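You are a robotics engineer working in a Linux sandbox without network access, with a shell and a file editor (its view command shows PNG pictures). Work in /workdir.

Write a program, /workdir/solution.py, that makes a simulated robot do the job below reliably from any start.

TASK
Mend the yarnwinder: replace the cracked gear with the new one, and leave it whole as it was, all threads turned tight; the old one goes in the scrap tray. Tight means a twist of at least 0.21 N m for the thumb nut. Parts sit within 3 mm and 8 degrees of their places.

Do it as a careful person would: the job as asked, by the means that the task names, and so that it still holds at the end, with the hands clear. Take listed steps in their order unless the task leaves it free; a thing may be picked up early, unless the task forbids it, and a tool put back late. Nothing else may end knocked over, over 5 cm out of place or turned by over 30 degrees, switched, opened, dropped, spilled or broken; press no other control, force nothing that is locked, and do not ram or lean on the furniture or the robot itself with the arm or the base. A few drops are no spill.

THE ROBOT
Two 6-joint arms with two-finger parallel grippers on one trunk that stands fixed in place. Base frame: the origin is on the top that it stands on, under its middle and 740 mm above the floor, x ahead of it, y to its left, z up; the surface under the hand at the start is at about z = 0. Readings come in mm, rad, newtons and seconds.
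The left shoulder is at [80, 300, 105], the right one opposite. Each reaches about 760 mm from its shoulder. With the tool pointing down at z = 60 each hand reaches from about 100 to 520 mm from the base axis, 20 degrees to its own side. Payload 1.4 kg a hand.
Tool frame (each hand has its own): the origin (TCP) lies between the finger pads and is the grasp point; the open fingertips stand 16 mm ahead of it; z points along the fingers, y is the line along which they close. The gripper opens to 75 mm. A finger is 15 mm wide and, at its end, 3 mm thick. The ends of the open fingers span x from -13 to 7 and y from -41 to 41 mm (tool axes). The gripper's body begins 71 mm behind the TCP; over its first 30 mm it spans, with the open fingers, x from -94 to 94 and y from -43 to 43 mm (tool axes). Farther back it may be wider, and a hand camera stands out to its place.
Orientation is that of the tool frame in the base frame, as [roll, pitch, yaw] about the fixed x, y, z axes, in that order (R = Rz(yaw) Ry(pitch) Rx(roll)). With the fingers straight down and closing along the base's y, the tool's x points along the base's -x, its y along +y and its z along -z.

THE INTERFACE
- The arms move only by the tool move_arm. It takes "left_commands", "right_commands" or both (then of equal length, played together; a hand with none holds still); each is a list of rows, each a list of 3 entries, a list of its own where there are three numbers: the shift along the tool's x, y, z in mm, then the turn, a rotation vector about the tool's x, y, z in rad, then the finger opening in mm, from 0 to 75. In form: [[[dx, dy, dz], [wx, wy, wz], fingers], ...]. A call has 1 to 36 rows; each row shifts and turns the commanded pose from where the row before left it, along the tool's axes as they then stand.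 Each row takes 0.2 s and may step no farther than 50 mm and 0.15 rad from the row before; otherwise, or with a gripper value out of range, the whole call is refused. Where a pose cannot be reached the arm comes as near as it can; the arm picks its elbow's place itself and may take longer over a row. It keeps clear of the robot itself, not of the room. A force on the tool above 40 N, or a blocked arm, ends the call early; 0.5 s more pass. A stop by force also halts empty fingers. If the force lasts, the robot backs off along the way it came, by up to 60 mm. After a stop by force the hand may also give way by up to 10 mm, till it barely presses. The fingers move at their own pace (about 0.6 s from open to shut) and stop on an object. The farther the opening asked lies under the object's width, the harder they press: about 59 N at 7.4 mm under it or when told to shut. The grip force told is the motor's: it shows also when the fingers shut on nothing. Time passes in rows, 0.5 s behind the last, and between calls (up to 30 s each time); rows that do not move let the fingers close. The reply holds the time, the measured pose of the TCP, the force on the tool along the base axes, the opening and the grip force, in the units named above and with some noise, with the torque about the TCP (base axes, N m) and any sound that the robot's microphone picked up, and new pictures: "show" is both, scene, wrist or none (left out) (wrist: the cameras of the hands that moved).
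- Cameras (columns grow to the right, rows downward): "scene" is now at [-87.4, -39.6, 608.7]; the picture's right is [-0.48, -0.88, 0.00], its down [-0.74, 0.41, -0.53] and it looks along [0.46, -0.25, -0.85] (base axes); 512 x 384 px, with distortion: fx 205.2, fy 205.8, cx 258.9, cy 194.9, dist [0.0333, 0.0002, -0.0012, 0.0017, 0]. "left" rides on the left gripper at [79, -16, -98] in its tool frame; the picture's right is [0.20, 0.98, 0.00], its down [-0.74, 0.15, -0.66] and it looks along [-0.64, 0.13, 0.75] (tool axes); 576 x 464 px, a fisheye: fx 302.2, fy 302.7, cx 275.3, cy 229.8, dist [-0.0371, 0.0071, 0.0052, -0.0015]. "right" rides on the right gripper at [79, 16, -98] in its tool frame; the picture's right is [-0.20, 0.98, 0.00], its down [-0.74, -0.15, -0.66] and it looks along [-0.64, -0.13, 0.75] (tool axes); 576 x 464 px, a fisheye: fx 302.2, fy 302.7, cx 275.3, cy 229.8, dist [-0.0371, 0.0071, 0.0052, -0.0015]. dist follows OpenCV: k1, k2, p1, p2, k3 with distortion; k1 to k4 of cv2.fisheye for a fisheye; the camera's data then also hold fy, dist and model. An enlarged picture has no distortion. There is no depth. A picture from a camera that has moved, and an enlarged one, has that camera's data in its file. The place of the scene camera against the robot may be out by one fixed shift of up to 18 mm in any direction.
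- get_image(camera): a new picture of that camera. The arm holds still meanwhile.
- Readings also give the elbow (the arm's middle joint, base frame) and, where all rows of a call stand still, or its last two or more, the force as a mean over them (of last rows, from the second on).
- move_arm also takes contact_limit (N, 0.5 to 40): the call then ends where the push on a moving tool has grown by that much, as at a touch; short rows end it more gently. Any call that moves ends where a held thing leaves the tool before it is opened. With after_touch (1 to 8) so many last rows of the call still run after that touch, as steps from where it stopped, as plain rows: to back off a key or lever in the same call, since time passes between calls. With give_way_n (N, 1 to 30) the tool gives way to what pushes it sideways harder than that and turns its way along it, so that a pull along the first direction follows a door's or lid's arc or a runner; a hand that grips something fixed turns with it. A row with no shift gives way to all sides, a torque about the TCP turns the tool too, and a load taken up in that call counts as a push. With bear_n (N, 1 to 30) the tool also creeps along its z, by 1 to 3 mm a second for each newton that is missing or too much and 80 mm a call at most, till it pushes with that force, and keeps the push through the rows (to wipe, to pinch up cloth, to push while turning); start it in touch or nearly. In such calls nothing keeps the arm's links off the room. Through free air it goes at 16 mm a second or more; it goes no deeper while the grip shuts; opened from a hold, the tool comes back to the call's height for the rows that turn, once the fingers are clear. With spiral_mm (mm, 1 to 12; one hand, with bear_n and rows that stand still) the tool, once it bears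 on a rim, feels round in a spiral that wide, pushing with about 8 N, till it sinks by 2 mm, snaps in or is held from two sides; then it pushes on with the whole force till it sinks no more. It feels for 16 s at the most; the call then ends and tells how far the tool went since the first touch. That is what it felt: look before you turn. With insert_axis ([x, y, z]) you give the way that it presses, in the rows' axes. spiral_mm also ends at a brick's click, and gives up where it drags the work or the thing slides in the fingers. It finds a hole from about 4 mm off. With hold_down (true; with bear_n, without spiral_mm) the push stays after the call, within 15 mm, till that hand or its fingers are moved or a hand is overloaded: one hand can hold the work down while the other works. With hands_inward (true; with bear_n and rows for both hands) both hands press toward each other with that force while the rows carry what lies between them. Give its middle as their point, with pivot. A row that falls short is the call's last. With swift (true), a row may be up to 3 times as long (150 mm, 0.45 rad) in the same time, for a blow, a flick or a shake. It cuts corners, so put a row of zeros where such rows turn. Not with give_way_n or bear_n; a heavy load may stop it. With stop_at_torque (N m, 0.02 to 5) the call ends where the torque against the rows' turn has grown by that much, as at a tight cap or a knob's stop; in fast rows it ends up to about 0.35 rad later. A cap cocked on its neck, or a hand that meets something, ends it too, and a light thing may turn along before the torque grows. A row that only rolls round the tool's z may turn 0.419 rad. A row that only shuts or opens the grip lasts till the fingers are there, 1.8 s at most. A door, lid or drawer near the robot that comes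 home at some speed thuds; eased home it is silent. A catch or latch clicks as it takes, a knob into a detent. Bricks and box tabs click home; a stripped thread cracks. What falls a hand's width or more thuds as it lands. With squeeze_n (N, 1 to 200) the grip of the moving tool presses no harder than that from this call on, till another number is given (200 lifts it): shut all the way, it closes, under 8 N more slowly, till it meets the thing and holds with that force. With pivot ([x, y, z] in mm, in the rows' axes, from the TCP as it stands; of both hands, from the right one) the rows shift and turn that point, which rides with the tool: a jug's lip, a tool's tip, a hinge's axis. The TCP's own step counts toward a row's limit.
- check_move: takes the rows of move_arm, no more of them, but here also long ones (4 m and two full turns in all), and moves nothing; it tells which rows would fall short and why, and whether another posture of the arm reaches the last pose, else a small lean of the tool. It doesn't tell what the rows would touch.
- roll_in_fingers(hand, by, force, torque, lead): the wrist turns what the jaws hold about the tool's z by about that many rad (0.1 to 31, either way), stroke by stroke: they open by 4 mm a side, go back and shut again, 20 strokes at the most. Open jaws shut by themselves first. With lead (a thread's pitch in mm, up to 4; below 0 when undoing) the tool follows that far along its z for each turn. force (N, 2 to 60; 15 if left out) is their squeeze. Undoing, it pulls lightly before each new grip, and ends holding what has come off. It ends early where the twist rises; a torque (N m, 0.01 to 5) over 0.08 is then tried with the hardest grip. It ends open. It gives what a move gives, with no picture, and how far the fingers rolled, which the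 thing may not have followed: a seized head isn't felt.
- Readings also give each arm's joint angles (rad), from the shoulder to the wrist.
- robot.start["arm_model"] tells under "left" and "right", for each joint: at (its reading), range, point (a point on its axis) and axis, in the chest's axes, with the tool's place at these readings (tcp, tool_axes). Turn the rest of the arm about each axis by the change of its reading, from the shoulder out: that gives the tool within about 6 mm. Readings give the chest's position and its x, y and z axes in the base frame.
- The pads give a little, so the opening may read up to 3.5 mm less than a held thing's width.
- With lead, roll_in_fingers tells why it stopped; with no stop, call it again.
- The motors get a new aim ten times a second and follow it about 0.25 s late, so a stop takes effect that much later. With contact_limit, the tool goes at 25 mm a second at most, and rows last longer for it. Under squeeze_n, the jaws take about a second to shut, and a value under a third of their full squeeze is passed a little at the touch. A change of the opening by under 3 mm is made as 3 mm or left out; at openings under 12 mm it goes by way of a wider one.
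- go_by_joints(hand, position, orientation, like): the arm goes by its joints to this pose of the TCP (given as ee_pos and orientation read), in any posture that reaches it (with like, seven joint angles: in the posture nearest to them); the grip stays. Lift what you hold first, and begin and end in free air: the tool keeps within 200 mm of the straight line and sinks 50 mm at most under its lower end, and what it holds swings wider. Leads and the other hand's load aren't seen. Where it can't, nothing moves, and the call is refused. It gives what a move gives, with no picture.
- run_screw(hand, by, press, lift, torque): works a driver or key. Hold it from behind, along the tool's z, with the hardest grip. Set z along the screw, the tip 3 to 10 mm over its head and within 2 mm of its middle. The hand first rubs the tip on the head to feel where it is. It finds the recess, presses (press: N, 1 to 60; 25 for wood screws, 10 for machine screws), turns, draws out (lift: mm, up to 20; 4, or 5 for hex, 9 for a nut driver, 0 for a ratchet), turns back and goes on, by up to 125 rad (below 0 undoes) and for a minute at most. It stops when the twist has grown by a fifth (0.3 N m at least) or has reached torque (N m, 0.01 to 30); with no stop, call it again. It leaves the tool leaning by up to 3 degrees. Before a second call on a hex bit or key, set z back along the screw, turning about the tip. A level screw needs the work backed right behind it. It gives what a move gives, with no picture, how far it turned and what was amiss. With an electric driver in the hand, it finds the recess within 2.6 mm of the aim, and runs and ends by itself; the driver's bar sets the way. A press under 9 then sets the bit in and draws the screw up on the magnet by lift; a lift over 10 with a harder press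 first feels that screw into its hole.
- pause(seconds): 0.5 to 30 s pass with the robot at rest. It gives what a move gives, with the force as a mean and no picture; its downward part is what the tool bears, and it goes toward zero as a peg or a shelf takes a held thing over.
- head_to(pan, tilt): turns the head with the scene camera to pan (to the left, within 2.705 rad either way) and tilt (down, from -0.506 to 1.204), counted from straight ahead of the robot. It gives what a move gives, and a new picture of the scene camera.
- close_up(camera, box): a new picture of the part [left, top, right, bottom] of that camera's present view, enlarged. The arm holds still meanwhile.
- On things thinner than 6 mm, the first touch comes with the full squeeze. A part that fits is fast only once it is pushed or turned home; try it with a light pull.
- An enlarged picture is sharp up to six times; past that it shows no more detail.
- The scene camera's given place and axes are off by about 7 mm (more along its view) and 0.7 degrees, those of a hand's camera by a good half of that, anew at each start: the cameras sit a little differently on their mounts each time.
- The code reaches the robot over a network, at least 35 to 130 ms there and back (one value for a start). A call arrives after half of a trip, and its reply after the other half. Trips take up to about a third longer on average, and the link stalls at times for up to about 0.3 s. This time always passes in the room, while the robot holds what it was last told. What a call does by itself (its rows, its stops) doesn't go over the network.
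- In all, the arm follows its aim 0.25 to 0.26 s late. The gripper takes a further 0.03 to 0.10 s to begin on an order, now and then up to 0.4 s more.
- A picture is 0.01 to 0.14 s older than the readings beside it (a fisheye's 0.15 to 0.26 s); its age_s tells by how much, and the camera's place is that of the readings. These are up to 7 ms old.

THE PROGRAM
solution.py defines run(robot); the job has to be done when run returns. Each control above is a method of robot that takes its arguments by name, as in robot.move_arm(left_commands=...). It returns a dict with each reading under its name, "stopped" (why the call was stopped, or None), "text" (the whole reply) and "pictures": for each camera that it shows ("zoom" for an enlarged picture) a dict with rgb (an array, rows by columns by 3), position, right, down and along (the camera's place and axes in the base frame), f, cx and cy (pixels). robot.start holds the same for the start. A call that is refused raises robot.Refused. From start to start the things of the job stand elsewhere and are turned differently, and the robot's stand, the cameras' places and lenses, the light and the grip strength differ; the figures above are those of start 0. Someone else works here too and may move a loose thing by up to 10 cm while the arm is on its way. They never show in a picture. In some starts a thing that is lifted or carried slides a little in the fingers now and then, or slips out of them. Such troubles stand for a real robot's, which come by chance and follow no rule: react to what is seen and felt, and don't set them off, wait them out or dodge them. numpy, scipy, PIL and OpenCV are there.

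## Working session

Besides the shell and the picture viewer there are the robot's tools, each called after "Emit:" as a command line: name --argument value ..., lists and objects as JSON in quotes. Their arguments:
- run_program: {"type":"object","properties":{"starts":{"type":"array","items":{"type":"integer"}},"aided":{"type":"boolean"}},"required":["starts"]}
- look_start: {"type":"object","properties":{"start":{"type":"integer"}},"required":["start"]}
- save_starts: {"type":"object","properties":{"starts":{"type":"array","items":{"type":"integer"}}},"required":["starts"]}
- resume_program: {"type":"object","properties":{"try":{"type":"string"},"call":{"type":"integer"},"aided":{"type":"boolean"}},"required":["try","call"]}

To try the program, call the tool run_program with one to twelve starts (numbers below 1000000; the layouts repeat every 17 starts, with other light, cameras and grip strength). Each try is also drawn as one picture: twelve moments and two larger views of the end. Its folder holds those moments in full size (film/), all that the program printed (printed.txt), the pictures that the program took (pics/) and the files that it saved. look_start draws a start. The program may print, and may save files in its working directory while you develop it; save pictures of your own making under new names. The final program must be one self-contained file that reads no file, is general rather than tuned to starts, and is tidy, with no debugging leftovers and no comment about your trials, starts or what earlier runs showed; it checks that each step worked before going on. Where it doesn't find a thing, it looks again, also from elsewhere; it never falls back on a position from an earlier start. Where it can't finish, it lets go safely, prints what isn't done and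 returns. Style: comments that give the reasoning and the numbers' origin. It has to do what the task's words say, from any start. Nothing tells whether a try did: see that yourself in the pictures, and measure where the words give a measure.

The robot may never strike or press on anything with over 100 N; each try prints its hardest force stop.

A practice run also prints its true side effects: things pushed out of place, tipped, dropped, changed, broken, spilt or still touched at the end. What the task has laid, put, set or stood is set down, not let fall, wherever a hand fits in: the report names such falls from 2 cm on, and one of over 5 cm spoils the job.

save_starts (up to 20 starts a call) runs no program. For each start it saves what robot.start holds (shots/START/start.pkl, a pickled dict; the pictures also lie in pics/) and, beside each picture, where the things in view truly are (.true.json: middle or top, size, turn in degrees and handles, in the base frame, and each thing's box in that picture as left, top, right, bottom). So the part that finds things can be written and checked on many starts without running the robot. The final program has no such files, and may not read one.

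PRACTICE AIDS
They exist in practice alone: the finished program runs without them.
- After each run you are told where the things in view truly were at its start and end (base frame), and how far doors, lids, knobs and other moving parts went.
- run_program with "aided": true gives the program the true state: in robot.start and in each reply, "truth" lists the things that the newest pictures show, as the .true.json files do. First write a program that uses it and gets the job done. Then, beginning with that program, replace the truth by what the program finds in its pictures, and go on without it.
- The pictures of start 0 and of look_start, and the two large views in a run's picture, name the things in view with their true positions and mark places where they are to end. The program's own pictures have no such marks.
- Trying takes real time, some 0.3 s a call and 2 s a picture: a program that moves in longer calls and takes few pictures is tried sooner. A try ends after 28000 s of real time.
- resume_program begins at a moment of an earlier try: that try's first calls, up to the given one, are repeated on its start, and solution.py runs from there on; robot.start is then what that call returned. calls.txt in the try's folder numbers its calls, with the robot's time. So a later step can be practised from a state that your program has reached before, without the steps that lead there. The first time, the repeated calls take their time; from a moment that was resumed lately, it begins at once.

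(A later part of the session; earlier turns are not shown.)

Emit:
run_program --starts '[214,245,262,279,248,265,282,249,266,250,241,243]' --aided true

```text
start 214: the program ran to its end; ended at 1510 s after 863 calls; force stops 0; side effects: none; picture: runs/059_start214/film.png
truly, at the start (base frame, mm): new gear middle [91.0, -135.0, 32.0], turned -50.0 degrees; double gear middle [220.0, -130.0, 38.0], turned -90.0 degrees; bridge bar middle [220.0, -130.0, 62.0], turned -90.0 degrees; crank middle [203.0, -78.0, 91.0], turned -90.0 degrees; yarn cone middle [220.0, -175.0, 112.0], turned -90.0 degrees; thumb nut middle [220.0, -5.0, 74.0], turned -90.0 degrees; thumb nut middle [220.0, -255.0, 74.0], turned -90.0 degrees; axle cap middle [220.0, -78.0, 93.0], turned -90.0 degrees; cracked gear middle [220.0, -78.0, 52.0], turned -90.0 degrees; scrap top [260.0, -500.0, 4.0], turned -90.0 degrees; leaflet middle [411.0, -104.0, 133.0], turned -88.0 degrees; scrap tray middle [260.0, -500.0, 14.0], turned -90.0 degrees
truly, at the end (base frame, mm): new gear middle [220.0, -78.0, 52.0], turned -31.0 degrees; double gear middle [220.0, -130.0, 38.0], turned -86.0 degrees; cone pinion middle [220.0, -176.0, 52.0], turned -93.0 degrees; bridge bar middle [220.0, -130.0, 62.0], turned -90.0 degrees; crank middle [203.0, -78.0, 91.0], turned -91.0 degrees; yarn cone middle [220.0, -176.0, 112.0], turned -92.0 degrees; thumb nut middle [220.0, -5.0, 75.0], turned -34.0 degrees; thumb nut middle [220.0, -255.0, 74.0], turned 150.0 degrees; axle cap middle [220.0, -78.0, 93.0], turned -151.0 degrees; cracked gear middle [263.0, -502.0, 36.0], turned 179.0 degrees; scrap top [260.0, -500.0, 4.0], turned -90.0 degrees; leaflet middle [411.0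, -104.0, 133.0], turned -88.0 degrees
#831 The yarnwinder is mended.
#863 left nut undo peak 0.45, free 0.09
#863 FAILED ValueError('not enough values to unpack (expected 3, got 0)')

start 245: the program ran to its end; ended at 1491 s after 864 calls; force stops 0; side effects: none; picture: runs/059_start245/film.png
truly, at the start (base frame, mm): new gear middle [165.0, 120.0, 32.0], turned -33.0 degrees; double gear middle [220.0, -130.0, 38.0], turned -90.0 degrees; bridge bar middle [220.0, -130.0, 62.0], turned -90.0 degrees; crank middle [203.0, -78.0, 91.0], turned -90.0 degrees; yarn cone middle [220.0, -175.0, 112.0], turned -90.0 degrees; thumb nut middle [220.0, -5.0, 74.0], turned -90.0 degrees; thumb nut middle [220.0, -255.0, 74.0], turned -90.0 degrees; axle cap middle [220.0, -78.0, 93.0], turned -90.0 degrees; cracked gear middle [220.0, -78.0, 52.0], turned -90.0 degrees; scrap top [260.0, -500.0, 4.0], turned -90.0 degrees; scrap tray middle [260.0, -500.0, 14.0], turned -90.0 degrees; leaflet middle [451.0, -28.0, 133.0], turned -101.0 degrees
truly, at the end (base frame, mm): new gear middle [220.0, -78.0, 52.0], turned -34.0 degrees; double gear middle [220.0, -130.0, 38.0], turned -145.0 degrees; bridge bar middle [220.0, -131.0, 62.0], turned -90.0 degrees; crank middle [203.0, -77.0, 91.0], turned -92.0 degrees; yarn cone middle [220.0, -176.0, 112.0], turned -93.0 degrees; thumb nut middle [220.0, -5.0, 75.0], turned -45.0 degrees; thumb nut middle [220.0, -255.0, 74.0], turned -150.0 degrees; axle cap middle [220.0, -78.0, 93.0], turned -90.0 degrees; cracked gear middle [264.0, -506.0, 36.0], turned -179.0 degrees; scrap top [260.0, -500.0, 4.0], turned -90.0 degrees; scrap tray middle [260.0, -500.0, 14.0], turned -90.0 degrees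; leaflet middle [451.0, -28.0, 133.0], turned -101.0 degrees
#834 The yarnwinder is mended.
#864 left nut undo peak 0.52, free 0.11
#864 FAILED ValueError('not enough values to unpack (expected 3, got 0)')

start 262: the program ran to its end; ended at 1489 s after 895 calls; force stops 0; side effects: none; picture: runs/059_start262/film.png
truly, at the start (base frame, mm): new gear middle [165.0, 120.0, 32.0], turned -33.0 degrees; double gear middle [220.0, -130.0, 38.0], turned -90.0 degrees; bridge bar middle [220.0, -130.0, 62.0], turned -90.0 degrees; crank middle [203.0, -78.0, 91.0], turned -90.0 degrees; yarn cone middle [220.0, -175.0, 112.0], turned -90.0 degrees; thumb nut middle [220.0, -5.0, 74.0], turned -90.0 degrees; thumb nut middle [220.0, -255.0, 74.0], turned -90.0 degrees; axle cap middle [220.0, -78.0, 93.0], turned -90.0 degrees; cracked gear middle [220.0, -78.0, 52.0], turned -90.0 degrees; scrap top [260.0, -500.0, 4.0], turned -90.0 degrees; scrap tray middle [260.0, -500.0, 14.0], turned -90.0 degrees; leaflet middle [451.0, -28.0, 133.0], turned -101.0 degrees
truly, at the end (base frame, mm): new gear middle [220.0, -78.0, 52.0], turned -34.0 degrees; double gear middle [220.0, -130.0, 38.0], turned -146.0 degrees; bridge bar middle [219.0, -131.0, 62.0], turned -90.0 degrees; crank middle [203.0, -78.0, 91.0], turned -91.0 degrees; yarn cone middle [220.0, -176.0, 112.0], turned -92.0 degrees; thumb nut middle [220.0, -5.0, 75.0], turned 47.0 degrees; thumb nut middle [220.0, -255.0, 74.0], turned 147.0 degrees; axle cap middle [220.0, -78.0, 93.0], turned -120.0 degrees; cracked gear middle [264.0, -503.0, 36.0], turned -149.0 degrees; scrap top [260.0, -500.0, 4.0], turned -90.0 degrees; leaflet middle [451.0, -28.0, 133.0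], turned -101.0 degrees
#336 Setback: the cracked gear slipped out of the fingers.
#863 The yarnwinder is mended.
#895 left nut undo peak 0.49, free 0.10
#895 FAILED ValueError('not enough values to unpack (expected 3, got 0)')

start 279: the program ran to its end; ended at 1573 s after 918 calls; force stops 0; side effects: none; picture: runs/059_start279/film.png
truly, at the start (base frame, mm): new gear middle [165.0, 120.0, 32.0], turned -33.0 degrees; double gear middle [220.0, -130.0, 38.0], turned -90.0 degrees; bridge bar middle [220.0, -130.0, 62.0], turned -90.0 degrees; crank middle [203.0, -78.0, 91.0], turned -90.0 degrees; yarn cone middle [220.0, -175.0, 112.0], turned -90.0 degrees; thumb nut middle [220.0, -5.0, 74.0], turned -90.0 degrees; thumb nut middle [220.0, -255.0, 74.0], turned -90.0 degrees; axle cap middle [220.0, -78.0, 93.0], turned -90.0 degrees; cracked gear middle [220.0, -78.0, 52.0], turned -90.0 degrees; scrap top [260.0, -500.0, 4.0], turned -90.0 degrees; scrap tray middle [260.0, -500.0, 14.0], turned -90.0 degrees; leaflet middle [451.0, -28.0, 133.0], turned -101.0 degrees
truly, at the end (base frame, mm): new gear middle [220.0, -78.0, 52.0], turned -35.0 degrees; double gear middle [220.0, -130.0, 38.0], turned -38.0 degrees; bridge bar middle [220.0, -131.0, 62.0], turned -90.0 degrees; crank middle [203.0, -78.0, 91.0], turned -92.0 degrees; yarn cone middle [220.0, -175.0, 112.0], turned -92.0 degrees; thumb nut middle [220.0, -5.0, 75.0], turned 75.0 degrees; thumb nut middle [220.0, -255.0, 74.0], turned 145.0 degrees; axle cap middle [220.0, -78.0, 93.0], turned 0.0 degrees; cracked gear middle [261.0, -507.0, 36.0], turned 150.0 degrees; scrap top [260.0, -500.0, 4.0], turned -90.0 degrees; scrap tray middle [260.0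, -500.0, 14.0], turned -90.0 degrees; leaflet middle [451.0, -28.0, 133.0], turned -101.0 degrees
#375 Setback: the double gear slipped out of the fingers.
#738 Setback: the crank is not where it was.
#887 The yarnwinder is mended.
#918 left nut undo peak 0.51, free 0.10
#918 FAILED ValueError('not enough values to unpack (expected 3, got 0)')

start 248: the program ran to its end; ended at 1727 s after 1038 calls; force stops 0; side effects: none; picture: runs/059_start248/film.png
truly, at the start (base frame, mm): new gear middle [91.0, -135.0, 32.0], turned -50.0 degrees; double gear middle [220.0, -130.0, 38.0], turned -90.0 degrees; bridge bar middle [220.0, -130.0, 62.0], turned -90.0 degrees; crank middle [203.0, -78.0, 91.0], turned -90.0 degrees; yarn cone middle [220.0, -175.0, 112.0], turned -90.0 degrees; thumb nut middle [220.0, -5.0, 74.0], turned -90.0 degrees; thumb nut middle [220.0, -255.0, 74.0], turned -90.0 degrees; axle cap middle [220.0, -78.0, 93.0], turned -90.0 degrees; cracked gear middle [220.0, -78.0, 52.0], turned -90.0 degrees; scrap top [260.0, -500.0, 4.0], turned -90.0 degrees; leaflet middle [411.0, -104.0, 133.0], turned -88.0 degrees; scrap tray middle [260.0, -500.0, 14.0], turned -90.0 degrees
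truly, at the end (base frame, mm): new gear middle [220.0, -78.0, 52.0], turned -146.0 degrees; double gear middle [220.0, -130.0, 38.0], turned -36.0 degrees; cone pinion middle [220.0, -176.0, 52.0], turned 170.0 degrees; bridge bar middle [220.0, -131.0, 62.0], turned -90.0 degrees; crank middle [203.0, -78.0, 91.0], turned -88.0 degrees; yarn cone middle [220.0, -176.0, 112.0], turned -128.0 degrees; thumb nut middle [220.0, -5.0, 75.0], turned -96.0 degrees; thumb nut middle [220.0, -255.0, 75.0], turned -96.0 degrees; axle cap middle [220.0, -78.0, 93.0], turned 178.0 degrees; cracked gear middle [264.0, -503.0, 36.0], turned -179.0 degrees; scrap top [260.0, -500.0, 4.0], turned -90.0 degrees; scrap tray middle [260.0, -500.0, 14.0], turned -90.0 degrees; leaflet middle [411.0, -104.0, 133.0], turned -88.0 degrees
#691 Setback: the crank slipped out of the fingers.
#743 Setback: the crank could not be stood up in one go.
#773 Setback: the crank is not where it was.
#975 The yarnwinder is mended.
#1007 left nut undo peak 0.46, free 0.11
#1035 right nut undo peak 0.43, free 0.07

start 265: the program ran to its end; ended at 1663 s after 953 calls; force stops 0; side effects: none; picture: runs/059_start265/film.png
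truly, at the start (base frame, mm): new gear middle [91.0, -135.0, 32.0], turned -50.0 degrees; double gear middle [220.0, -130.0, 38.0], turned -90.0 degrees; bridge bar middle [220.0, -130.0, 62.0], turned -90.0 degrees; crank middle [203.0, -78.0, 91.0], turned -90.0 degrees; yarn cone middle [220.0, -175.0, 112.0], turned -90.0 degrees; thumb nut middle [220.0, -5.0, 74.0], turned -90.0 degrees; thumb nut middle [220.0, -255.0, 74.0], turned -90.0 degrees; axle cap middle [220.0, -78.0, 93.0], turned -90.0 degrees; cracked gear middle [220.0, -78.0, 52.0], turned -90.0 degrees; scrap top [260.0, -500.0, 4.0], turned -90.0 degrees; leaflet middle [411.0, -104.0, 133.0], turned -88.0 degrees; scrap tray middle [260.0, -500.0, 14.0], turned -90.0 degrees
truly, at the end (base frame, mm): new gear middle [221.0, -78.0, 52.0], turned -30.0 degrees; double gear middle [220.0, -129.0, 38.0], turned -88.0 degrees; cone pinion middle [220.0, -175.0, 52.0], turned -90.0 degrees; bridge bar middle [220.0, -129.0, 62.0], turned -90.0 degrees; crank middle [204.0, -78.0, 91.0], turned -90.0 degrees; yarn cone middle [162.0, -362.0, 43.0], turned -92.0 degrees; thumb nut middle [220.0, -5.0, 75.0], turned -82.0 degrees; thumb nut middle [220.0, -255.0, 75.0], turned -78.0 degrees; axle cap middle [220.0, -78.0, 93.0], turned -120.0 degrees; cracked gear middle [263.0, -504.0, 36.0], turned 149.0 degrees; scrap top [260.0, -500.0, 4.0], turned -90.0 degrees; scrap tray middle [260.0, -500.0, 14.0], turned -90.0 degrees; leaflet middle [411.0, -104.0, 133.0], turned -88.0 degrees
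#601 Setback: the left nut slipped out of the fingers.
#833 Setback: the yarn cone is not where it was.
#861 Setback: the right arm did not get there: out of reach.
#863 Setback: the right arm did not get there: out of reach.
#865 Setback: the right arm did not get there: out of reach.
#867 Setback: the right arm did not get there: out of reach.
#869 Setback: the right arm did not get there: out of reach.
#871 Setback: the right arm did not get there: out of reach.
#873 Setback: the right arm did not get there: out of reach.
#875 Setback: the right arm did not get there: out of reach.
#877 Setback: the right arm did not get there: out of reach.
#879 Setback: the right arm did not get there: out of reach.
#881 Setback: the right arm did not get there: out of reach.
#881 Giving up (a step has failed 12 times). Not done: put on the yarn cone; turn the crank to where it pointed.
#920 left nut undo peak 0.40, free 0.10
#950 right nut undo peak 0.46, free 0.09

start 282: the program ran to its end; ended at 1549 s after 880 calls; force stops 0; side effects: none; picture: runs/059_start282/film.png
truly, at the start (base frame, mm): new gear middle [91.0, -135.0, 32.0], turned -50.0 degrees; double gear middle [220.0, -130.0, 38.0], turned -90.0 degrees; bridge bar middle [220.0, -130.0, 62.0], turned -90.0 degrees; crank middle [203.0, -78.0, 91.0], turned -90.0 degrees; yarn cone middle [220.0, -175.0, 112.0], turned -90.0 degrees; thumb nut middle [220.0, -5.0, 74.0], turned -90.0 degrees; thumb nut middle [220.0, -255.0, 74.0], turned -90.0 degrees; axle cap middle [220.0, -78.0, 93.0], turned -90.0 degrees; cracked gear middle [220.0, -78.0, 52.0], turned -90.0 degrees; scrap top [260.0, -500.0, 4.0], turned -90.0 degrees; leaflet middle [411.0, -104.0, 133.0], turned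 -88.0 degrees; scrap tray middle [260.0, -500.0, 14.0], turned -90.0 degrees
truly, at the end (base frame, mm): new gear middle [221.0, -78.0, 52.0], turned -30.0 degrees; double gear middle [220.0, -129.0, 38.0], turned -92.0 degrees; cone pinion middle [220.0, -176.0, 52.0], turned -81.0 degrees; bridge bar middle [220.0, -130.0, 62.0], turned -90.0 degrees; crank middle [203.0, -78.0, 91.0], turned -90.0 degrees; yarn cone middle [220.0, -176.0, 112.0], turned -140.0 degrees; thumb nut middle [220.0, -5.0, 75.0], turned -67.0 degrees; thumb nut middle [220.0, -255.0, 74.0], turned 171.0 degrees; axle cap middle [220.0, -78.0, 93.0], turned -149.0 degrees; cracked gear middle [264.0, -504.0, 36.0], turned 180.0 degrees; scrap top [260.0, -500.0, 4.0], turned -90.0 degrees; leaflet middle [411.0, -104.0, 133.0], turned -88.0 degrees
#771 Setback: the yarn cone is not where it was.
#793 Setback: the right arm did not get there: out of reach.
#799 Setback: the right arm did not get there: out of reach.
#850 The yarnwinder is mended.
#880 left nut undo peak 0.48, free 0.11
#880 FAILED ValueError('not enough values to unpack (expected 3, got 0)')

start 249: the program ran to its end; ended at 1324 s after 749 calls; force stops 0; side effects: none; picture: runs/059_start249/film.png
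truly, at the start (base frame, mm): new gear middle [238.0, 146.0, 32.0], turned -118.0 degrees; double gear middle [220.0, -80.0, 38.0], turned -90.0 degrees; bridge bar middle [220.0, -80.0, 62.0], turned -90.0 degrees; crank middle [203.0, -28.0, 91.0], turned -90.0 degrees; yarn cone middle [220.0, -125.0, 112.0], turned -90.0 degrees; thumb nut middle [220.0, 45.0, 74.0], turned -90.0 degrees; thumb nut middle [220.0, -205.0, 74.0], turned -90.0 degrees; axle cap middle [220.0, -28.0, 93.0], turned -90.0 degrees; cracked gear middle [220.0, -28.0, 52.0], turned -90.0 degrees; scrap top [260.0, -450.0, 4.0], turned -90.0 degrees; scrap tray middle [260.0, -450.0, 14.0], turned -90.0 degrees; leaflet middle [495.0, -39.0, 133.0], turned -102.0 degrees
truly, at the end (base frame, mm): new gear middle [220.0, -28.0, 52.0], turned -92.0 degrees; double gear middle [220.0, -79.0, 38.0], turned 21.0 degrees; bridge bar middle [219.0, -81.0, 62.0], turned -90.0 degrees; crank middle [203.0, -28.0, 91.0], turned -90.0 degrees; yarn cone middle [220.0, -125.0, 112.0], turned -2.0 degrees; thumb nut middle [220.0, 45.0, 75.0], turned -44.0 degrees; thumb nut middle [220.0, -205.0, 75.0], turned -36.0 degrees; axle cap middle [220.0, -28.0, 93.0], turned -91.0 degrees; cracked gear middle [264.0, -454.0, 36.0], turned 180.0 degrees; scrap top [260.0, -450.0, 4.0], turned -90.0 degrees; scrap tray middle [260.0, -450.0, 14.0], turned -90.0 degrees
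#677 The yarnwinder is mended.
#717 left nut undo peak 0.45, free 0.12
#746 right nut undo peak 0.47, free 0.14

start 266: the program ran to its end; ended at 1473 s after 881 calls; force stops 0; side effects: none; picture: runs/059_start266/film.png
truly, at the start (base frame, mm): new gear middle [238.0, 146.0, 32.0], turned -118.0 degrees; double gear middle [220.0, -80.0, 38.0], turned -90.0 degrees; bridge bar middle [220.0, -80.0, 62.0], turned -90.0 degrees; crank middle [203.0, -28.0, 91.0], turned -90.0 degrees; yarn cone middle [220.0, -125.0, 112.0], turned -90.0 degrees; thumb nut middle [220.0, 45.0, 74.0], turned -90.0 degrees; thumb nut middle [220.0, -205.0, 74.0], turned -90.0 degrees; axle cap middle [220.0, -28.0, 93.0], turned -90.0 degrees; cracked gear middle [220.0, -28.0, 52.0], turned -90.0 degrees; scrap top [260.0, -450.0, 4.0], turned -90.0 degrees; scrap tray middle [260.0, -450.0, 14.0], turned -90.0 degrees; leaflet middle [495.0, -39.0, 133.0], turned -102.0 degrees
truly, at the end (base frame, mm): new gear middle [220.0, -28.0, 52.0], turned -90.0 degrees; double gear middle [220.0, -79.0, 38.0], turned -134.0 degrees; bridge bar middle [220.0, -80.0, 62.0], turned -90.0 degrees; crank middle [203.0, -28.0, 91.0], turned -89.0 degrees; yarn cone middle [220.0, -126.0, 112.0], turned -92.0 degrees; thumb nut middle [220.0, 45.0, 75.0], turned -149.0 degrees; thumb nut middle [220.0, -205.0, 75.0], turned -6.0 degrees; axle cap middle [220.0, -28.0, 93.0], turned -89.0 degrees; cracked gear middle [265.0, -453.0, 36.0], turned 180.0 degrees; scrap top [260.0, -450.0, 4.0], turned -90.0 degrees; scrap tray middle [260.0, -450.0, 14.0], turned -90.0 degrees
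#409 Setback: the bridge bar is not where it was.
#811 The yarnwinder is mended.
#842 left nut undo peak 0.55, free 0.14
#878 right nut undo peak 0.40, free 0.10

start 250: the program ran to its end; ended at 1341 s after 752 calls; force stops 0; side effects: none; picture: runs/059_start250/film.png
truly, at the start (base frame, mm): new gear middle [282.0, -3.0, 32.0], turned 10.0 degrees; double gear middle [320.0, -230.0, 38.0], turned -90.0 degrees; bridge bar middle [320.0, -230.0, 62.0], turned -90.0 degrees; crank middle [303.0, -178.0, 91.0], turned -90.0 degrees; yarn cone middle [320.0, -275.0, 112.0], turned -90.0 degrees; thumb nut middle [320.0, -105.0, 74.0], turned -90.0 degrees; thumb nut middle [320.0, -355.0, 74.0], turned -90.0 degrees; axle cap middle [320.0, -178.0, 93.0], turned -90.0 degrees; cracked gear middle [320.0, -178.0, 52.0], turned -90.0 degrees; scrap top [360.0, -600.0, 4.0], turned -90.0 degrees; leaflet middle [565.0, -285.0, 133.0], turned -91.0 degrees; scrap tray middle [360.0, -600.0, 14.0], turned -90.0 degrees
truly, at the end (base frame, mm): new gear middle [320.0, -178.0, 52.0], turned -33.0 degrees; double gear middle [320.0, -229.0, 38.0], turned 67.0 degrees; cone pinion middle [320.0, -275.0, 52.0], turned -156.0 degrees; bridge bar middle [320.0, -231.0, 62.0], turned -90.0 degrees; crank middle [303.0, -178.0, 91.0], turned -91.0 degrees; yarn cone middle [320.0, -276.0, 112.0], turned -93.0 degrees; thumb nut middle [320.0, -105.0, 75.0], turned 133.0 degrees; thumb nut middle [320.0, -355.0, 75.0], turned -36.0 degrees; axle cap middle [320.0, -178.0, 93.0], turned -90.0 degrees; cracked gear middle [364.0, -603.0, 36.0], turned -150.0 degrees; scrap tray middle [360.0, -600.0, 14.0], turned -90.0 degrees; leaflet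 middle [565.0, -285.0, 133.0], turned -91.0 degrees
#688 The yarnwinder is mended.
#719 left nut undo peak 0.47, free 0.12
#749 right nut undo peak 0.44, free 0.10

start 241: the program ran to its end; ended at 1313 s after 745 calls; force stops 0; side effects: none; picture: runs/059_start241/film.png
truly, at the start (base frame, mm): new gear middle [360.0, 94.0, 32.0], turned -80.0 degrees; double gear middle [320.0, -179.0, 38.0], turned -99.0 degrees; bridge bar middle [320.0, -180.0, 62.0], turned -90.0 degrees; crank middle [303.0, -128.0, 91.0], turned -89.0 degrees; yarn cone middle [321.0, -225.0, 112.0], turned -65.0 degrees; thumb nut middle [320.0, -55.0, 74.0], turned -90.0 degrees; thumb nut middle [320.0, -305.0, 74.0], turned -90.0 degrees; axle cap middle [320.0, -128.0, 93.0], turned -90.0 degrees; cracked gear middle [320.0, -128.0, 52.0], turned -89.0 degrees; scrap top [360.0, -550.0, 4.0], turned -90.0 degrees; scrap tray middle [360.0, -550.0, 14.0], turned -90.0 degrees; leaflet middle [599.0, -55.0, 133.0], turned -99.0 degrees
truly, at the end (base frame, mm): new gear middle [320.0, -128.0, 52.0], turned -95.0 degrees; double gear middle [320.0, -180.0, 38.0], turned -107.0 degrees; cone pinion middle [320.0, -226.0, 52.0], turned -27.0 degrees; bridge bar middle [320.0, -181.0, 62.0], turned -90.0 degrees; crank middle [303.0, -127.0, 91.0], turned -92.0 degrees; yarn cone middle [320.0, -225.0, 112.0], turned -30.0 degrees; thumb nut middle [320.0, -55.0, 75.0], turned -70.0 degrees; thumb nut middle [320.0, -305.0, 75.0], turned -68.0 degrees; axle cap middle [320.0, -128.0, 93.0], turned -90.0 degrees; cracked gear middle [366.0, -555.0, 36.0], turned -151.0 degrees; scrap top [360.0, -550.0, 4.0], turned -90.0 degrees; scrap tray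 middle [360.0, -550.0, 14.0], turned -90.0 degrees
#677 The yarnwinder is mended.
#714 left nut undo peak 0.51, free 0.10
#742 right nut undo peak 0.48, free 0.09

start 243: the program ran to its end; ended at 1385 s after 764 calls; force stops 0; side effects: none; picture: runs/059_start243/film.png
truly, at the start (base frame, mm): new gear middle [411.0, 258.0, 32.0], turned 11.0 degrees; double gear middle [320.0, 20.0, 38.0], turned -90.0 degrees; bridge bar middle [320.0, 20.0, 62.0], turned -90.0 degrees; crank middle [303.0, 72.0, 91.0], turned -90.0 degrees; yarn cone middle [320.0, -25.0, 112.0], turned -90.0 degrees; thumb nut middle [320.0, 145.0, 74.0], turned -90.0 degrees; thumb nut middle [320.0, -105.0, 74.0], turned -90.0 degrees; axle cap middle [320.0, 72.0, 93.0], turned -90.0 degrees; cracked gear middle [320.0, 72.0, 52.0], turned -90.0 degrees; scrap top [360.0, -350.0, 4.0], turned -90.0 degrees; scrap tray middle [360.0, -350.0, 14.0], turned -90.0 degrees; leaflet middle [570.0, -36.0, 133.0], turned -100.0 degrees
truly, at the end (base frame, mm): new gear middle [320.0, 72.0, 52.0], turned -31.0 degrees; double gear middle [320.0, 20.0, 38.0], turned -153.0 degrees; cone pinion middle [320.0, -25.0, 52.0], turned -152.0 degrees; bridge bar middle [319.0, 20.0, 62.0], turned -90.0 degrees; crank middle [303.0, 73.0, 91.0], turned -91.0 degrees; yarn cone middle [320.0, -25.0, 112.0], turned -94.0 degrees; thumb nut middle [320.0, 145.0, 75.0], turned -66.0 degrees; thumb nut middle [320.0, -105.0, 75.0], turned 53.0 degrees; axle cap middle [320.0, 72.0, 93.0], turned 30.0 degrees; cracked gear middle [361.0, -353.0, 36.0], turned -149.0 degrees; scrap top [360.0, -350.0, 4.0], turned -90.0 degrees; scrap tray middle [360.0, -350.0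, 14.0], turned -90.0 degrees
#68 moved
#68 Setback: something has been moved.
#235 Setback: the bridge bar cannot be brought to its place as it is held.
#693 The yarnwinder is mended.
#725 left nut undo peak 0.48, free 0.12
#761 right nut undo peak 0.41, free 0.12
```

```bash
cd /workdir && n=$(grep -n "put_on yarn cone" runs/059_start265/log.txt | head -1 | cut -d: -f1); sed -n "$n,$((n+130))p" runs/059_start265/log.txt | grep -v "fit[0-9]* TRAY" | cut -c1-230
```

```text
===== 18 put_on yarn cone
   travel     #830 t1477 r [ 221.3 -344.3  106.3] yaw 30 lean 10 r-c [-0.3  1.4 -0.8  0.2  0.3  0.2] F [1. 0. 2.] Mz 0.02 w 74.8
      fit351 BASE+BAR q0.88 len353 [-0.2 -1.3 -0.  -0.2 -0.2 -0.1]
      fit352 CONE q0.00 len0 [0. 0. 0. 0. 0. 0.]
      #831 yarn cone NOT at [ 223.3 -346.9    0. ] est-true [69.3  4.7 -0.9] yaw -0.3/-2 tilt 0.0/0
      fit353 BASE+BAR q0.90 len397 [-0.4  0.1  0.6  0.  -0.2  0. ]
      fit354 CONE q0.00 len0 [0. 0. 0. 0. 0. 0.]
      #833 yarn cone NOT at [ 223.3 -346.9    0. ] est-true [69.3  4.7 -0.9] yaw -0.3/-2 tilt 0.0/0
PRINT Setback: the yarn cone is not where it was.
   TROUBLE    #833 t1477 r [ 221.6 -343.2  106.1] yaw 30 lean 10 r-c [-0.3  1.4 -0.8  0.2  0.3  0.2] F [1. 0. 2.] Mz 0.02 w 74.8
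   LOST yarn cone at [ 223. -347.    0.]
== checkpoint t833 call 833 t 1477.3
   travel     #836 t1485 r [ 171.8 -332.8  175.1] yaw -16 lean 20 r-c [ 0.6  0.1 -0.4 -0.  -0.   0.2] F [-0.  0. -3.] Mz 0.07 w 74.8
      fit355 BASE+BAR q0.89 len199 [-1.2  0.9  2.  -0.5 -0.  -0. ]
   travel     #838 t1491 r [ 236.6 -341.9  137.3] yaw 29 lean 0 r-c [-1.   0.2 -0.1  0.1  0.1 -0.4] F [-3.  0. -2.] Mz -0.01 w 74.8
      fit356 BASE+BAR q0.84 len443 [ 0.  -0.1  0.6 -0.   0.3  0.4]
      fit357 CONE q0.12 len32 [ 3.3  2.3  0.5 -6.2  1.2 -3.9]
      fit358 CONE q0.90 len152 [ 1.3  3.5 -0.1  0.4  5.4  3.1]
      fit359 CONE q0.53 len74 [ 11.8  -1.6  -0.   18.1   1.9 -14.9]
      fit360 CONE q0.74 len108 [ -0.7  -6.8  -2.9  -4.8  13.1 -21.5]
      fit361 CONE q0.15 len35 [ 2.5 -2.5 -0.6 -2.   2.9 13.9]
      fit362 CONE q0.59 len86 [-14.2   3.   -1.4 -12.3  -5.8   0.9]
      fit363 CONE q0.56 len69 [ 12.7 -16.2  -1.2  -0.5   5.8 -11.8]
      fit364 CONE q0.49 len73 [  4.8  -1.9  -3.4 -23.2  18.7  -1.3]
      fit365 CONE q0.50 len63 [  0.   -5.8  -1.5 -10.5 -19.8  -4.9]
   travel     #849 t1499 r [ 228.3 -364.   137.8] yaw -61 lean 0 r-c [ 0.4 -0.4  0.1 -0.1 -0.   0.3] F [ 3. -1.  2.] Mz 0.03 w 74.8
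      fit366 BASE+BAR q1.00 len27 [-1.4  0.6 -0.9  0.2  0.4 -0.1]
      fit367 CONE q0.99 len237 [  7.3 -18.6  -1.5  -0.2   0.7   4.8]
      #851 spot yarn cone by right: True [ 153.1 -351.2   -1.5] est-true [-0.4  0.  -2.4] yaw -55.5/-2 tilt 0.7/0
   travel     #852 t1506 r [ 145.7 -441.7  122. ] yaw 5 lean 1 r-c [-0.7  0.1  0.3 -0.1  0.3 -0.2] F [ 3. -1.  1.] Mz -0.04 w 74.8
      fit368 BASE+BAR q0.80 len291 [-0.6  0.3  0.1 -0.4 -0.   0. ]
      fit369 CONE q1.00 len260 [ 1.2  0.7  1.1 -0.1 -0.3  8.8]
      #854 yarn cone at [ 154.3 -351.8   -0.5] est-true [ 0.8 -0.4 -1.3] yaw -46.8/-2 tilt 0.5/0
   travel     #855 t1510 r [ 150.4 -353.4  147.5] yaw -39 lean 11 r-c [ 0.8 -0.5  0.2 -0.  -0.3  0.3] F [ 0. -2.  1.] Mz 0.06 w 74.8
      fit370 BASE+BAR q0.94 len155 [-0.8  1.3  0.5 -0.3  0.1  0.2]
      fit371 CONE q0.99 len249 [ 0.7  0.8 -1.   0.4  0.4  1.6]
      #857 yarn cone at [ 155.4 -351.8   -1.4] est-true [ 1.8 -0.8 -2.3] yaw -45.2/-2 tilt 0.9/0
   travel     #858 t1516 r [ 125.3 -436.2  121.1] yaw -9 lean 1 r-c [-1.   0.9 -0.1  0.3  0.1 -0.2] F [-1.  2. -2.] Mz -0.04 w 74.8
      fit372 BASE+BAR q0.71 len217 [-0.8 -0.8  0.1  0.   0.1  0. ]
      fit373 CONE q1.00 len260 [-0.4 -0.5  0.3 -0.4 -0.2  2.5]
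      #860 yarn cone at [ 154.7 -351.9   -1.1] est-true [ 1.2 -0.6 -2. ] yaw -42.7/-2 tilt 0.7/0
   CONFIRM True yarn cone [ 154.7 -351.9    0. ] est-true [ 0.8 -0.3 -0.9] yaw -42.7/-2 tilt 0.0/0
   FOUND yarn cone [ 154.7 -351.9    0. ] est-true [ 0.8 -0.3 -0.9] yaw -42.7/-2 tilt 0.0/0
      [861 move_arm] right hand out of reach, approached as far as the arm can: row 10 (row 10: joint 4 at its end (1 is at the shoulder); short by 6.0 mm and 0.052 rad)
PRINT Setback: the right arm did not get there: out of reach.
   TROUBLE    #861 t1519 r [ 155.2 -377.2  111.5] yaw -27 lean 23 r-c [0. 0. 0. 0. 0. 0.] F [-1. -0.  0.] Mz 0.05 w 74.8
== checkpoint t861 call 861 t 1519.1
      [863 move_arm] right hand out of reach, approached as far as the arm can: row 2 (row 2: joint 4 at its end (1 is at the shoulder); short by 8.0 mm and 0.07 rad)
PRINT Setback: the right arm did not get there: out of reach.
   TROUBLE    #863 t1522 r [ 155.9 -373.4  109.7] yaw -28 lean 24 r-c [0. 0. 0. 0. 0. 0.] F [-1. -1.  1.] Mz 0.01 w 74.8
== checkpoint t863 call 863 t 1521.9
      [865 move_arm] right hand out of reach, approached as far as the arm can: row 2 (row 2: joint 4 at its end (1 is at the shoulder); short by 7.0 mm and 0.052 rad)
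PRINT Setback: the right arm did not get there: out of reach.
   TROUBLE    #865 t1525 r [ 156.1 -370.3  107.5] yaw -29 lean 25 r-c [0. 0. 0. 0. 0. 0.] F [-0. -1.  1.] Mz 0.06 w 74.8
== checkpoint t865 call 865 t 1524.7
      [867 move_arm] right hand out of reach, approached as far as the arm can: row 2 (row 2: joint 4 at its end (1 is at the shoulder); short by 6.0 mm and 0.052 rad)
PRINT Setback: the right arm did not get there: out of reach.
   TROUBLE    #867 t1528 r [ 156.9 -367.9  106.5] yaw -30 lean 25 r-c [0. 0. 0. 0. 0. 0.] F [-1. -0.  1.] Mz 0.04 w 74.8
== checkpoint t867 call 867 t 1527.5
      [869 move_arm] right hand out of reach, approached as far as the arm can: row 2 (row 2: joint 4 at its end (1 is at the shoulder); short by 6.0 mm and 0.035 rad)
PRINT Setback: the right arm did not get there: out of reach.
   TROUBLE    #869 t1530 r [ 159.1 -364.8  104. ] yaw -30 lean 27 r-c [0. 0. 0. 0. 0. 0.] F [-1.  0.  0.] Mz 0.06 w 74.8
== checkpoint t869 call 869 t 1530.3
      [871 move_arm] right hand out of reach, approached as far as the arm can: row 2 (row 2: joint 4 at its end (1 is at the shoulder); short by 6.0 mm and 0.035 rad)
PRINT Setback: the right arm did not get there: out of reach.
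   TROUBLE    #871 t1533 r [ 159.3 -362.8  103. ] yaw -31 lean 27 r-c [0. 0. 0. 0. 0. 0.] F [-1. -1.  2.] Mz 0.03 w 74.8
== checkpoint t871 call 871 t 1533.0
      [873 move_arm] right hand out of reach, approached as far as the arm can: row 2 (row 2: joint 4 at its end (1 is at the shoulder); short by 6.0 mm and 0.035 rad)
PRINT Setback: the right arm did not get there: out of reach.
   TROUBLE    #873 t1536 r [ 160.4 -360.8  101.8] yaw -32 lean 28 r-c [0. 0. 0. 0. 0. 0.] F [-1. -0.  2.] Mz 0.06 w 74.8
== checkpoint t873 call 873 t 1535.8
      [875 move_arm] right hand out of reach, approached as far as the arm can: row 1 (row 1: joint 4 at its end (1 is at the shoulder); short by 8.0 mm and 0.035 rad)
PRINT Setback: the right arm did not get there: out of reach.
   TROUBLE    #875 t1538 r [ 160.3 -360.7  101.8] yaw -32 lean 28 r-c [0. 0. 0. 0. 0. 0.] F [-1.  0.  1.] Mz 0.03 w 74.8
== checkpoint t875 call 875 t 1538.3
      [877 move_arm] right hand out of reach, approached as far as the arm can: row 1 (row 1: joint 4 at its end (1 is at the shoulder); short by 7.0 mm and 0.035 rad)
PRINT Setback: the right arm did not get there: out of reach.
   TROUBLE    #877 t1541 r [ 160.1 -359.   101.4] yaw -32 lean 28 r-c [0. 0. 0. 0. 0. 0.] F [-1. -2.  2.] Mz 0.05 w 74.8
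== checkpoint t877 call 877 t 1540.8
      [879 move_arm] right hand out of reach, approached as far as the arm can: row 1 (row 1: joint 4 at its end (1 is at the shoulder); short by 7.0 mm and 0.035 rad)
PRINT Setback: the right arm did not get there: out of reach.
   TROUBLE    #879 t1543 r [ 160.1 -358.5  100.3] yaw -32 lean 29 r-c [0. 0. 0. 0. 0. 0.] F [-2.  2. -0.] Mz 0.07 w 74.8
== checkpoint t879 call 879 t 1543.4
      [881 move_arm] right hand out of reach, approached as far as the arm can: row 1 (row 1: joint 4 at its end (1 is at the shoulder); short by 8.0 mm and 0.017 rad)
PRINT Setback: the right arm did not get there: out of reach.
PRINT Giving up (a step has failed 12 times). Not done: put on the yarn cone; turn the crank to where it pointed.
   travel     #883 t1550 r [ 197.7 -465.4  154.9] yaw -50 lean 9 r-c [-1.1  0.8 -0.1  0.1  0.4 -0. ] F [-0.  0. -1.] Mz 0.01 w 74.8
== checkpoint end call 883 t 1550.0
   travel     #884 t1555 l [210.1   9.7 114. ] yaw -47 lean 12 r-c [ 0.4  0.4  0.2  0.1 -0.1  0.4] F [-2.  4. -2.] Mz 0.02 w 40.4
      fit374 BASE+BAR q0.85 len356 [-0.6 -1.7 -0.6 -0.   0.1 -0.4]
      fit375 BASE+BAR q0.85 len323 [ 0.4  0.7 -0.3 -0.   0.2  0.1]
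      fit376 BASE+BAR q0.82 len293 [-0.5 -0.7  0.1  0.1  0.3 -0.2]
      fit377 BASE+BAR q0.85 len247 [-0.2  0.2 -0.2  0.  -0.   0. ]
   straddle   #892 t1564 l [210.7   9.2  87.5] yaw -73 lean 12 r-c [-0.1 -0.2 -0.   0.   0.  -0.1] F [-1.  1.  1.] Mz 0.04 w 40.4
   twist      #894 t1567 l [211.1   9.4  87.4] yaw -73 lean 12 r-c [ 0.3 -0.  -0.1  0.1 -0.2 -1.4] F [0. 1. 2.] Mz -0.12 w 28.8
   twist      #895 t1569 l [212.   10.   87.3] yaw -72 lean 12 r-c [ 1.2  0.6 -0.2  0.1 -0.2 -2.5] F [ 3. -3.  5.] Mz -0.3 w 28.8
   twist      #896 t1570 l [211.7   9.7  87.3] yaw -71 lean 12 r-c [ 0.9  0.3 -0.2  0.  -0.3 -2.9] F [ 2. -3.  5.] Mz -0.35 w 28.8
   twist      #897 t1572 l [211.8   9.6  87.3] yaw -70 lean 12 r-c [ 1.   0.2 -0.2 -0.1 -0.5 -2.9] F [ 2. -1.  3.] Mz -0.36 w 28.8
   twist      #898 t1573 l [211.6   9.1  87.4] yaw -68 lean 12 r-c [ 0.8 -0.3 -0.1 -0.  -0.4 -3. ] F [-1.  4.  0.] Mz -0.32 w 28.8
   twist      #899 t1574 l [212.1   9.   87.6] yaw -66 lean 12 r-c [ 1.3 -0.4  0.1 -0.2 -0.3 -2.6] F [-1.  4.  0.] Mz -0.33 w 28.8
   twist      #900 t1576 l [212.2   8.5  87.5] yaw -65 lean 12 r-c [ 1.4 -0.8 -0.  -0.  -0.2 -2.3] F [-2.  5.  0.] Mz -0.24 w 28.8
   twist      #901 t1577 l [211.2   7.9  87.8] yaw -63 lean 12 r-c [ 0.3 -1.5  0.2 -0.  -0.4 -1.9] F [-0.  2.  0.] Mz -0.21 w 28.4
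   twist      #902 t1579 l [211.9   8.9  87.5] yaw -61 lean 12 r-c [ 1.  -0.5 -0.1 -0.3 -0.3 -1.9] F [ 3. -4.  5.] Mz -0.18 w 28.4
   twist      #903 t1580 l [211.9   8.5  87.3] yaw -60 lean 12 r-c [ 1.  -0.8 -0.3 -0.1 -0.3 -2.4] F [-2.  5.  0.] Mz -0.23 w 28.4
   twist      #904 t1581 l [212.    8.4  87.5] yaw -59 lean 12 r-c [ 1.  -0.9 -0.1  0.  -0.3 -2.5] F [-2.  4. -0.] Mz -0.34 w 28.4
   twist      #905 t1583 l [211.7   8.6  87.5] yaw -58 lean 12 r-c [ 0.7 -0.8 -0.1 -0.2 -0.5 -2.8] F [ 3. -4.  5.] Mz -0.36 w 28.4
   twist      #906 t1584 l [212.2   8.7  87.3] yaw -57 lean 12 r-c [ 1.2 -0.7 -0.3 -0.1 -0.5 -3.4] F [-2.  5. -0.] Mz -0.4 w 28.4
   twist      #907 t1586 l [212.3   8.5  87.5] yaw -55 lean 12 r-c [ 1.2 -0.8 -0.2  0.2 -0.4 -3.1] F [-2.  5.  0.] Mz -0.37 w 28.4
   twist      #908 t1587 l [212.1   8.6  87.7] yaw -53 lean 12 r-c [ 0.9 -0.8 -0.  -0.  -0.4 -2.7] F [ 2. -3.  4.] Mz -0.33 w 28.4
   twist      #909 t1588 l [212.1   8.5  87.4] yaw -52 lean 12 r-c [ 0.9 -0.8 -0.3 -0.  -0.3 -2.8] F [-2.  2.  1.] Mz -0.26 w 28.4
   twist      #910 t1590 l [211.7   8.3  87.6] yaw -50 lean 12 r-c [ 0.4 -1.1 -0.1 -0.1 -0.5 -2.3] F [ 1. -1.  4.] Mz -0.25 w 28.4
   twist      #911 t1591 l [212.1   8.3  87.6] yaw -48 lean 12 r-c [ 0.7 -1.  -0.2 -0.  -0.2 -1.8] F [-2.  4.  0.] Mz -0.16 w 28.4
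   twist      #912 t1593 l [211.8   8.3  87.6] yaw -46 lean 12 r-c [ 0.4 -1.  -0.2  0.  -0.2 -2.1] F [ 1. -1.  5.] Mz -0.21 w 28.4
   twist      #913 t1594 l [211.5   8.2  87.7] yaw -44 lean 12 r-c [ 0.  -1.2 -0.1  0.1 -0.3 -1.5] F [ 2. -2.  5.] Mz -0.15 w 28.4
   twist      #914 t1596 l [211.3   8.2  87.7] yaw -43 lean 12 r-c [-0.3 -1.2 -0.1 -0.  -0.3 -1.6] F [ 2. -2.  5.] Mz -0.14 w 28.4
   twist      #915 t1597 l [211.3   8.2  87.7] yaw -41 lean 12 r-c [-0.4 -1.2 -0.1  0.  -0.3 -1.5] F [ 1. -1.  4.] Mz -0.08 w 28.4
   twist      #916 t1598 l [211.2   8.2  87.7] yaw -40 lean 12 r-c [-0.5 -1.3 -0.1 -0.  -0.4 -1.3] F [ 2. -2.  5.] Mz -0.13 w 28.4
   twist      #917 t1600 l [210.8   7.8  87.8] yaw -38 lean 12 r-c [-0.8 -1.7 -0.1 -0.  -0.3 -1.3] F [ 2. -2.  5.] Mz -0.09 w 28.4
   twist      #918 t1601 l [211.4   8.2  87.9] yaw -37 lean 12 r-c [-0.2 -1.3  0.1 -0.1 -0.3 -1.2] F [0. 0. 3.] Mz -0.09 w 28.4
PROBE left nut left 0:0.12 0:0.30 0:0.35 1:0.36 1:0.32 1:0.33 2:0.24 2:0.21 2:0.18 2:0.23 2:0.34 2:0.36 3:0.40 4:0.37 6:0.33 8:0.26 10:0.25 12:0.16 13:0.21 15:0.15 16:0.14 18:0.08 20:0.13 21:0.09 23:0.09
PRINT left nut undo peak 0.40, free 0.10
   travel     #921 t1610 l [200.4 466.6 155.1] yaw 50 lean 9 r-c [ 0.  -0.3 -0.1 -0.1  0.2  0.1] F [-1. -3. -3.] Mz 0.07 w 40.4
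   travel     #922 t1616 r [ 214.2 -250.9  115.4] yaw 89 lean 12 r-c [ 0.9 -0.6  0.7 -0.2 -0.1 -0.3] F [-0. -1.  1.] Mz -0.04 w 40.0
      fit378 BASE+BAR q0.93 len337 [-0.   0.2  0.1  0.   0.   0.2]
      fit379 BASE+BAR q0.90 len350 [ 0.2 -0.4  0.4  0.  -0.1 -0.2]
      fit380 BASE+BAR q0.86 len336 [ 0.4 -0.  -0.2 -0.1  0.2  0. ]
      fit381 BASE+BAR q0.89 len302 [-0.5  0.2  0.1 -0.1  0.1  0. ]
   straddle   #930 t1625 r [ 209.9 -248.8   88.1] yaw 65 lean 12 r-c [-0.1 -0.   0.2  0.  -0.  -0. ] F [ 1. -1.  2.] Mz 0.03 w 40.0
   twist      #932 t1628 r [ 210.  -248.8   88. ] yaw 65 lean 12 r-c [ 0.1  0.1  0.1 -0.1 -0.1 -1.3] F [ 3. -1.  5.] Mz -0.08 w 28.4
   twist      #933 t1629 r [ 210.1 -248.7   87.9] yaw 66 lean 12 r-c [ 0.1  0.3  0.1 -0.2  0.  -2.4] F [-2. -0.  4.] Mz -0.29 w 28.4
   twist      #934 t1631 r [ 210.1 -248.7   87.9] yaw 66 lean 12 r-c [ 0.2  0.3  0.1 -0.2 -0.  -3. ] F [ 2. -1.  5.] Mz -0.38 w 28.4
```

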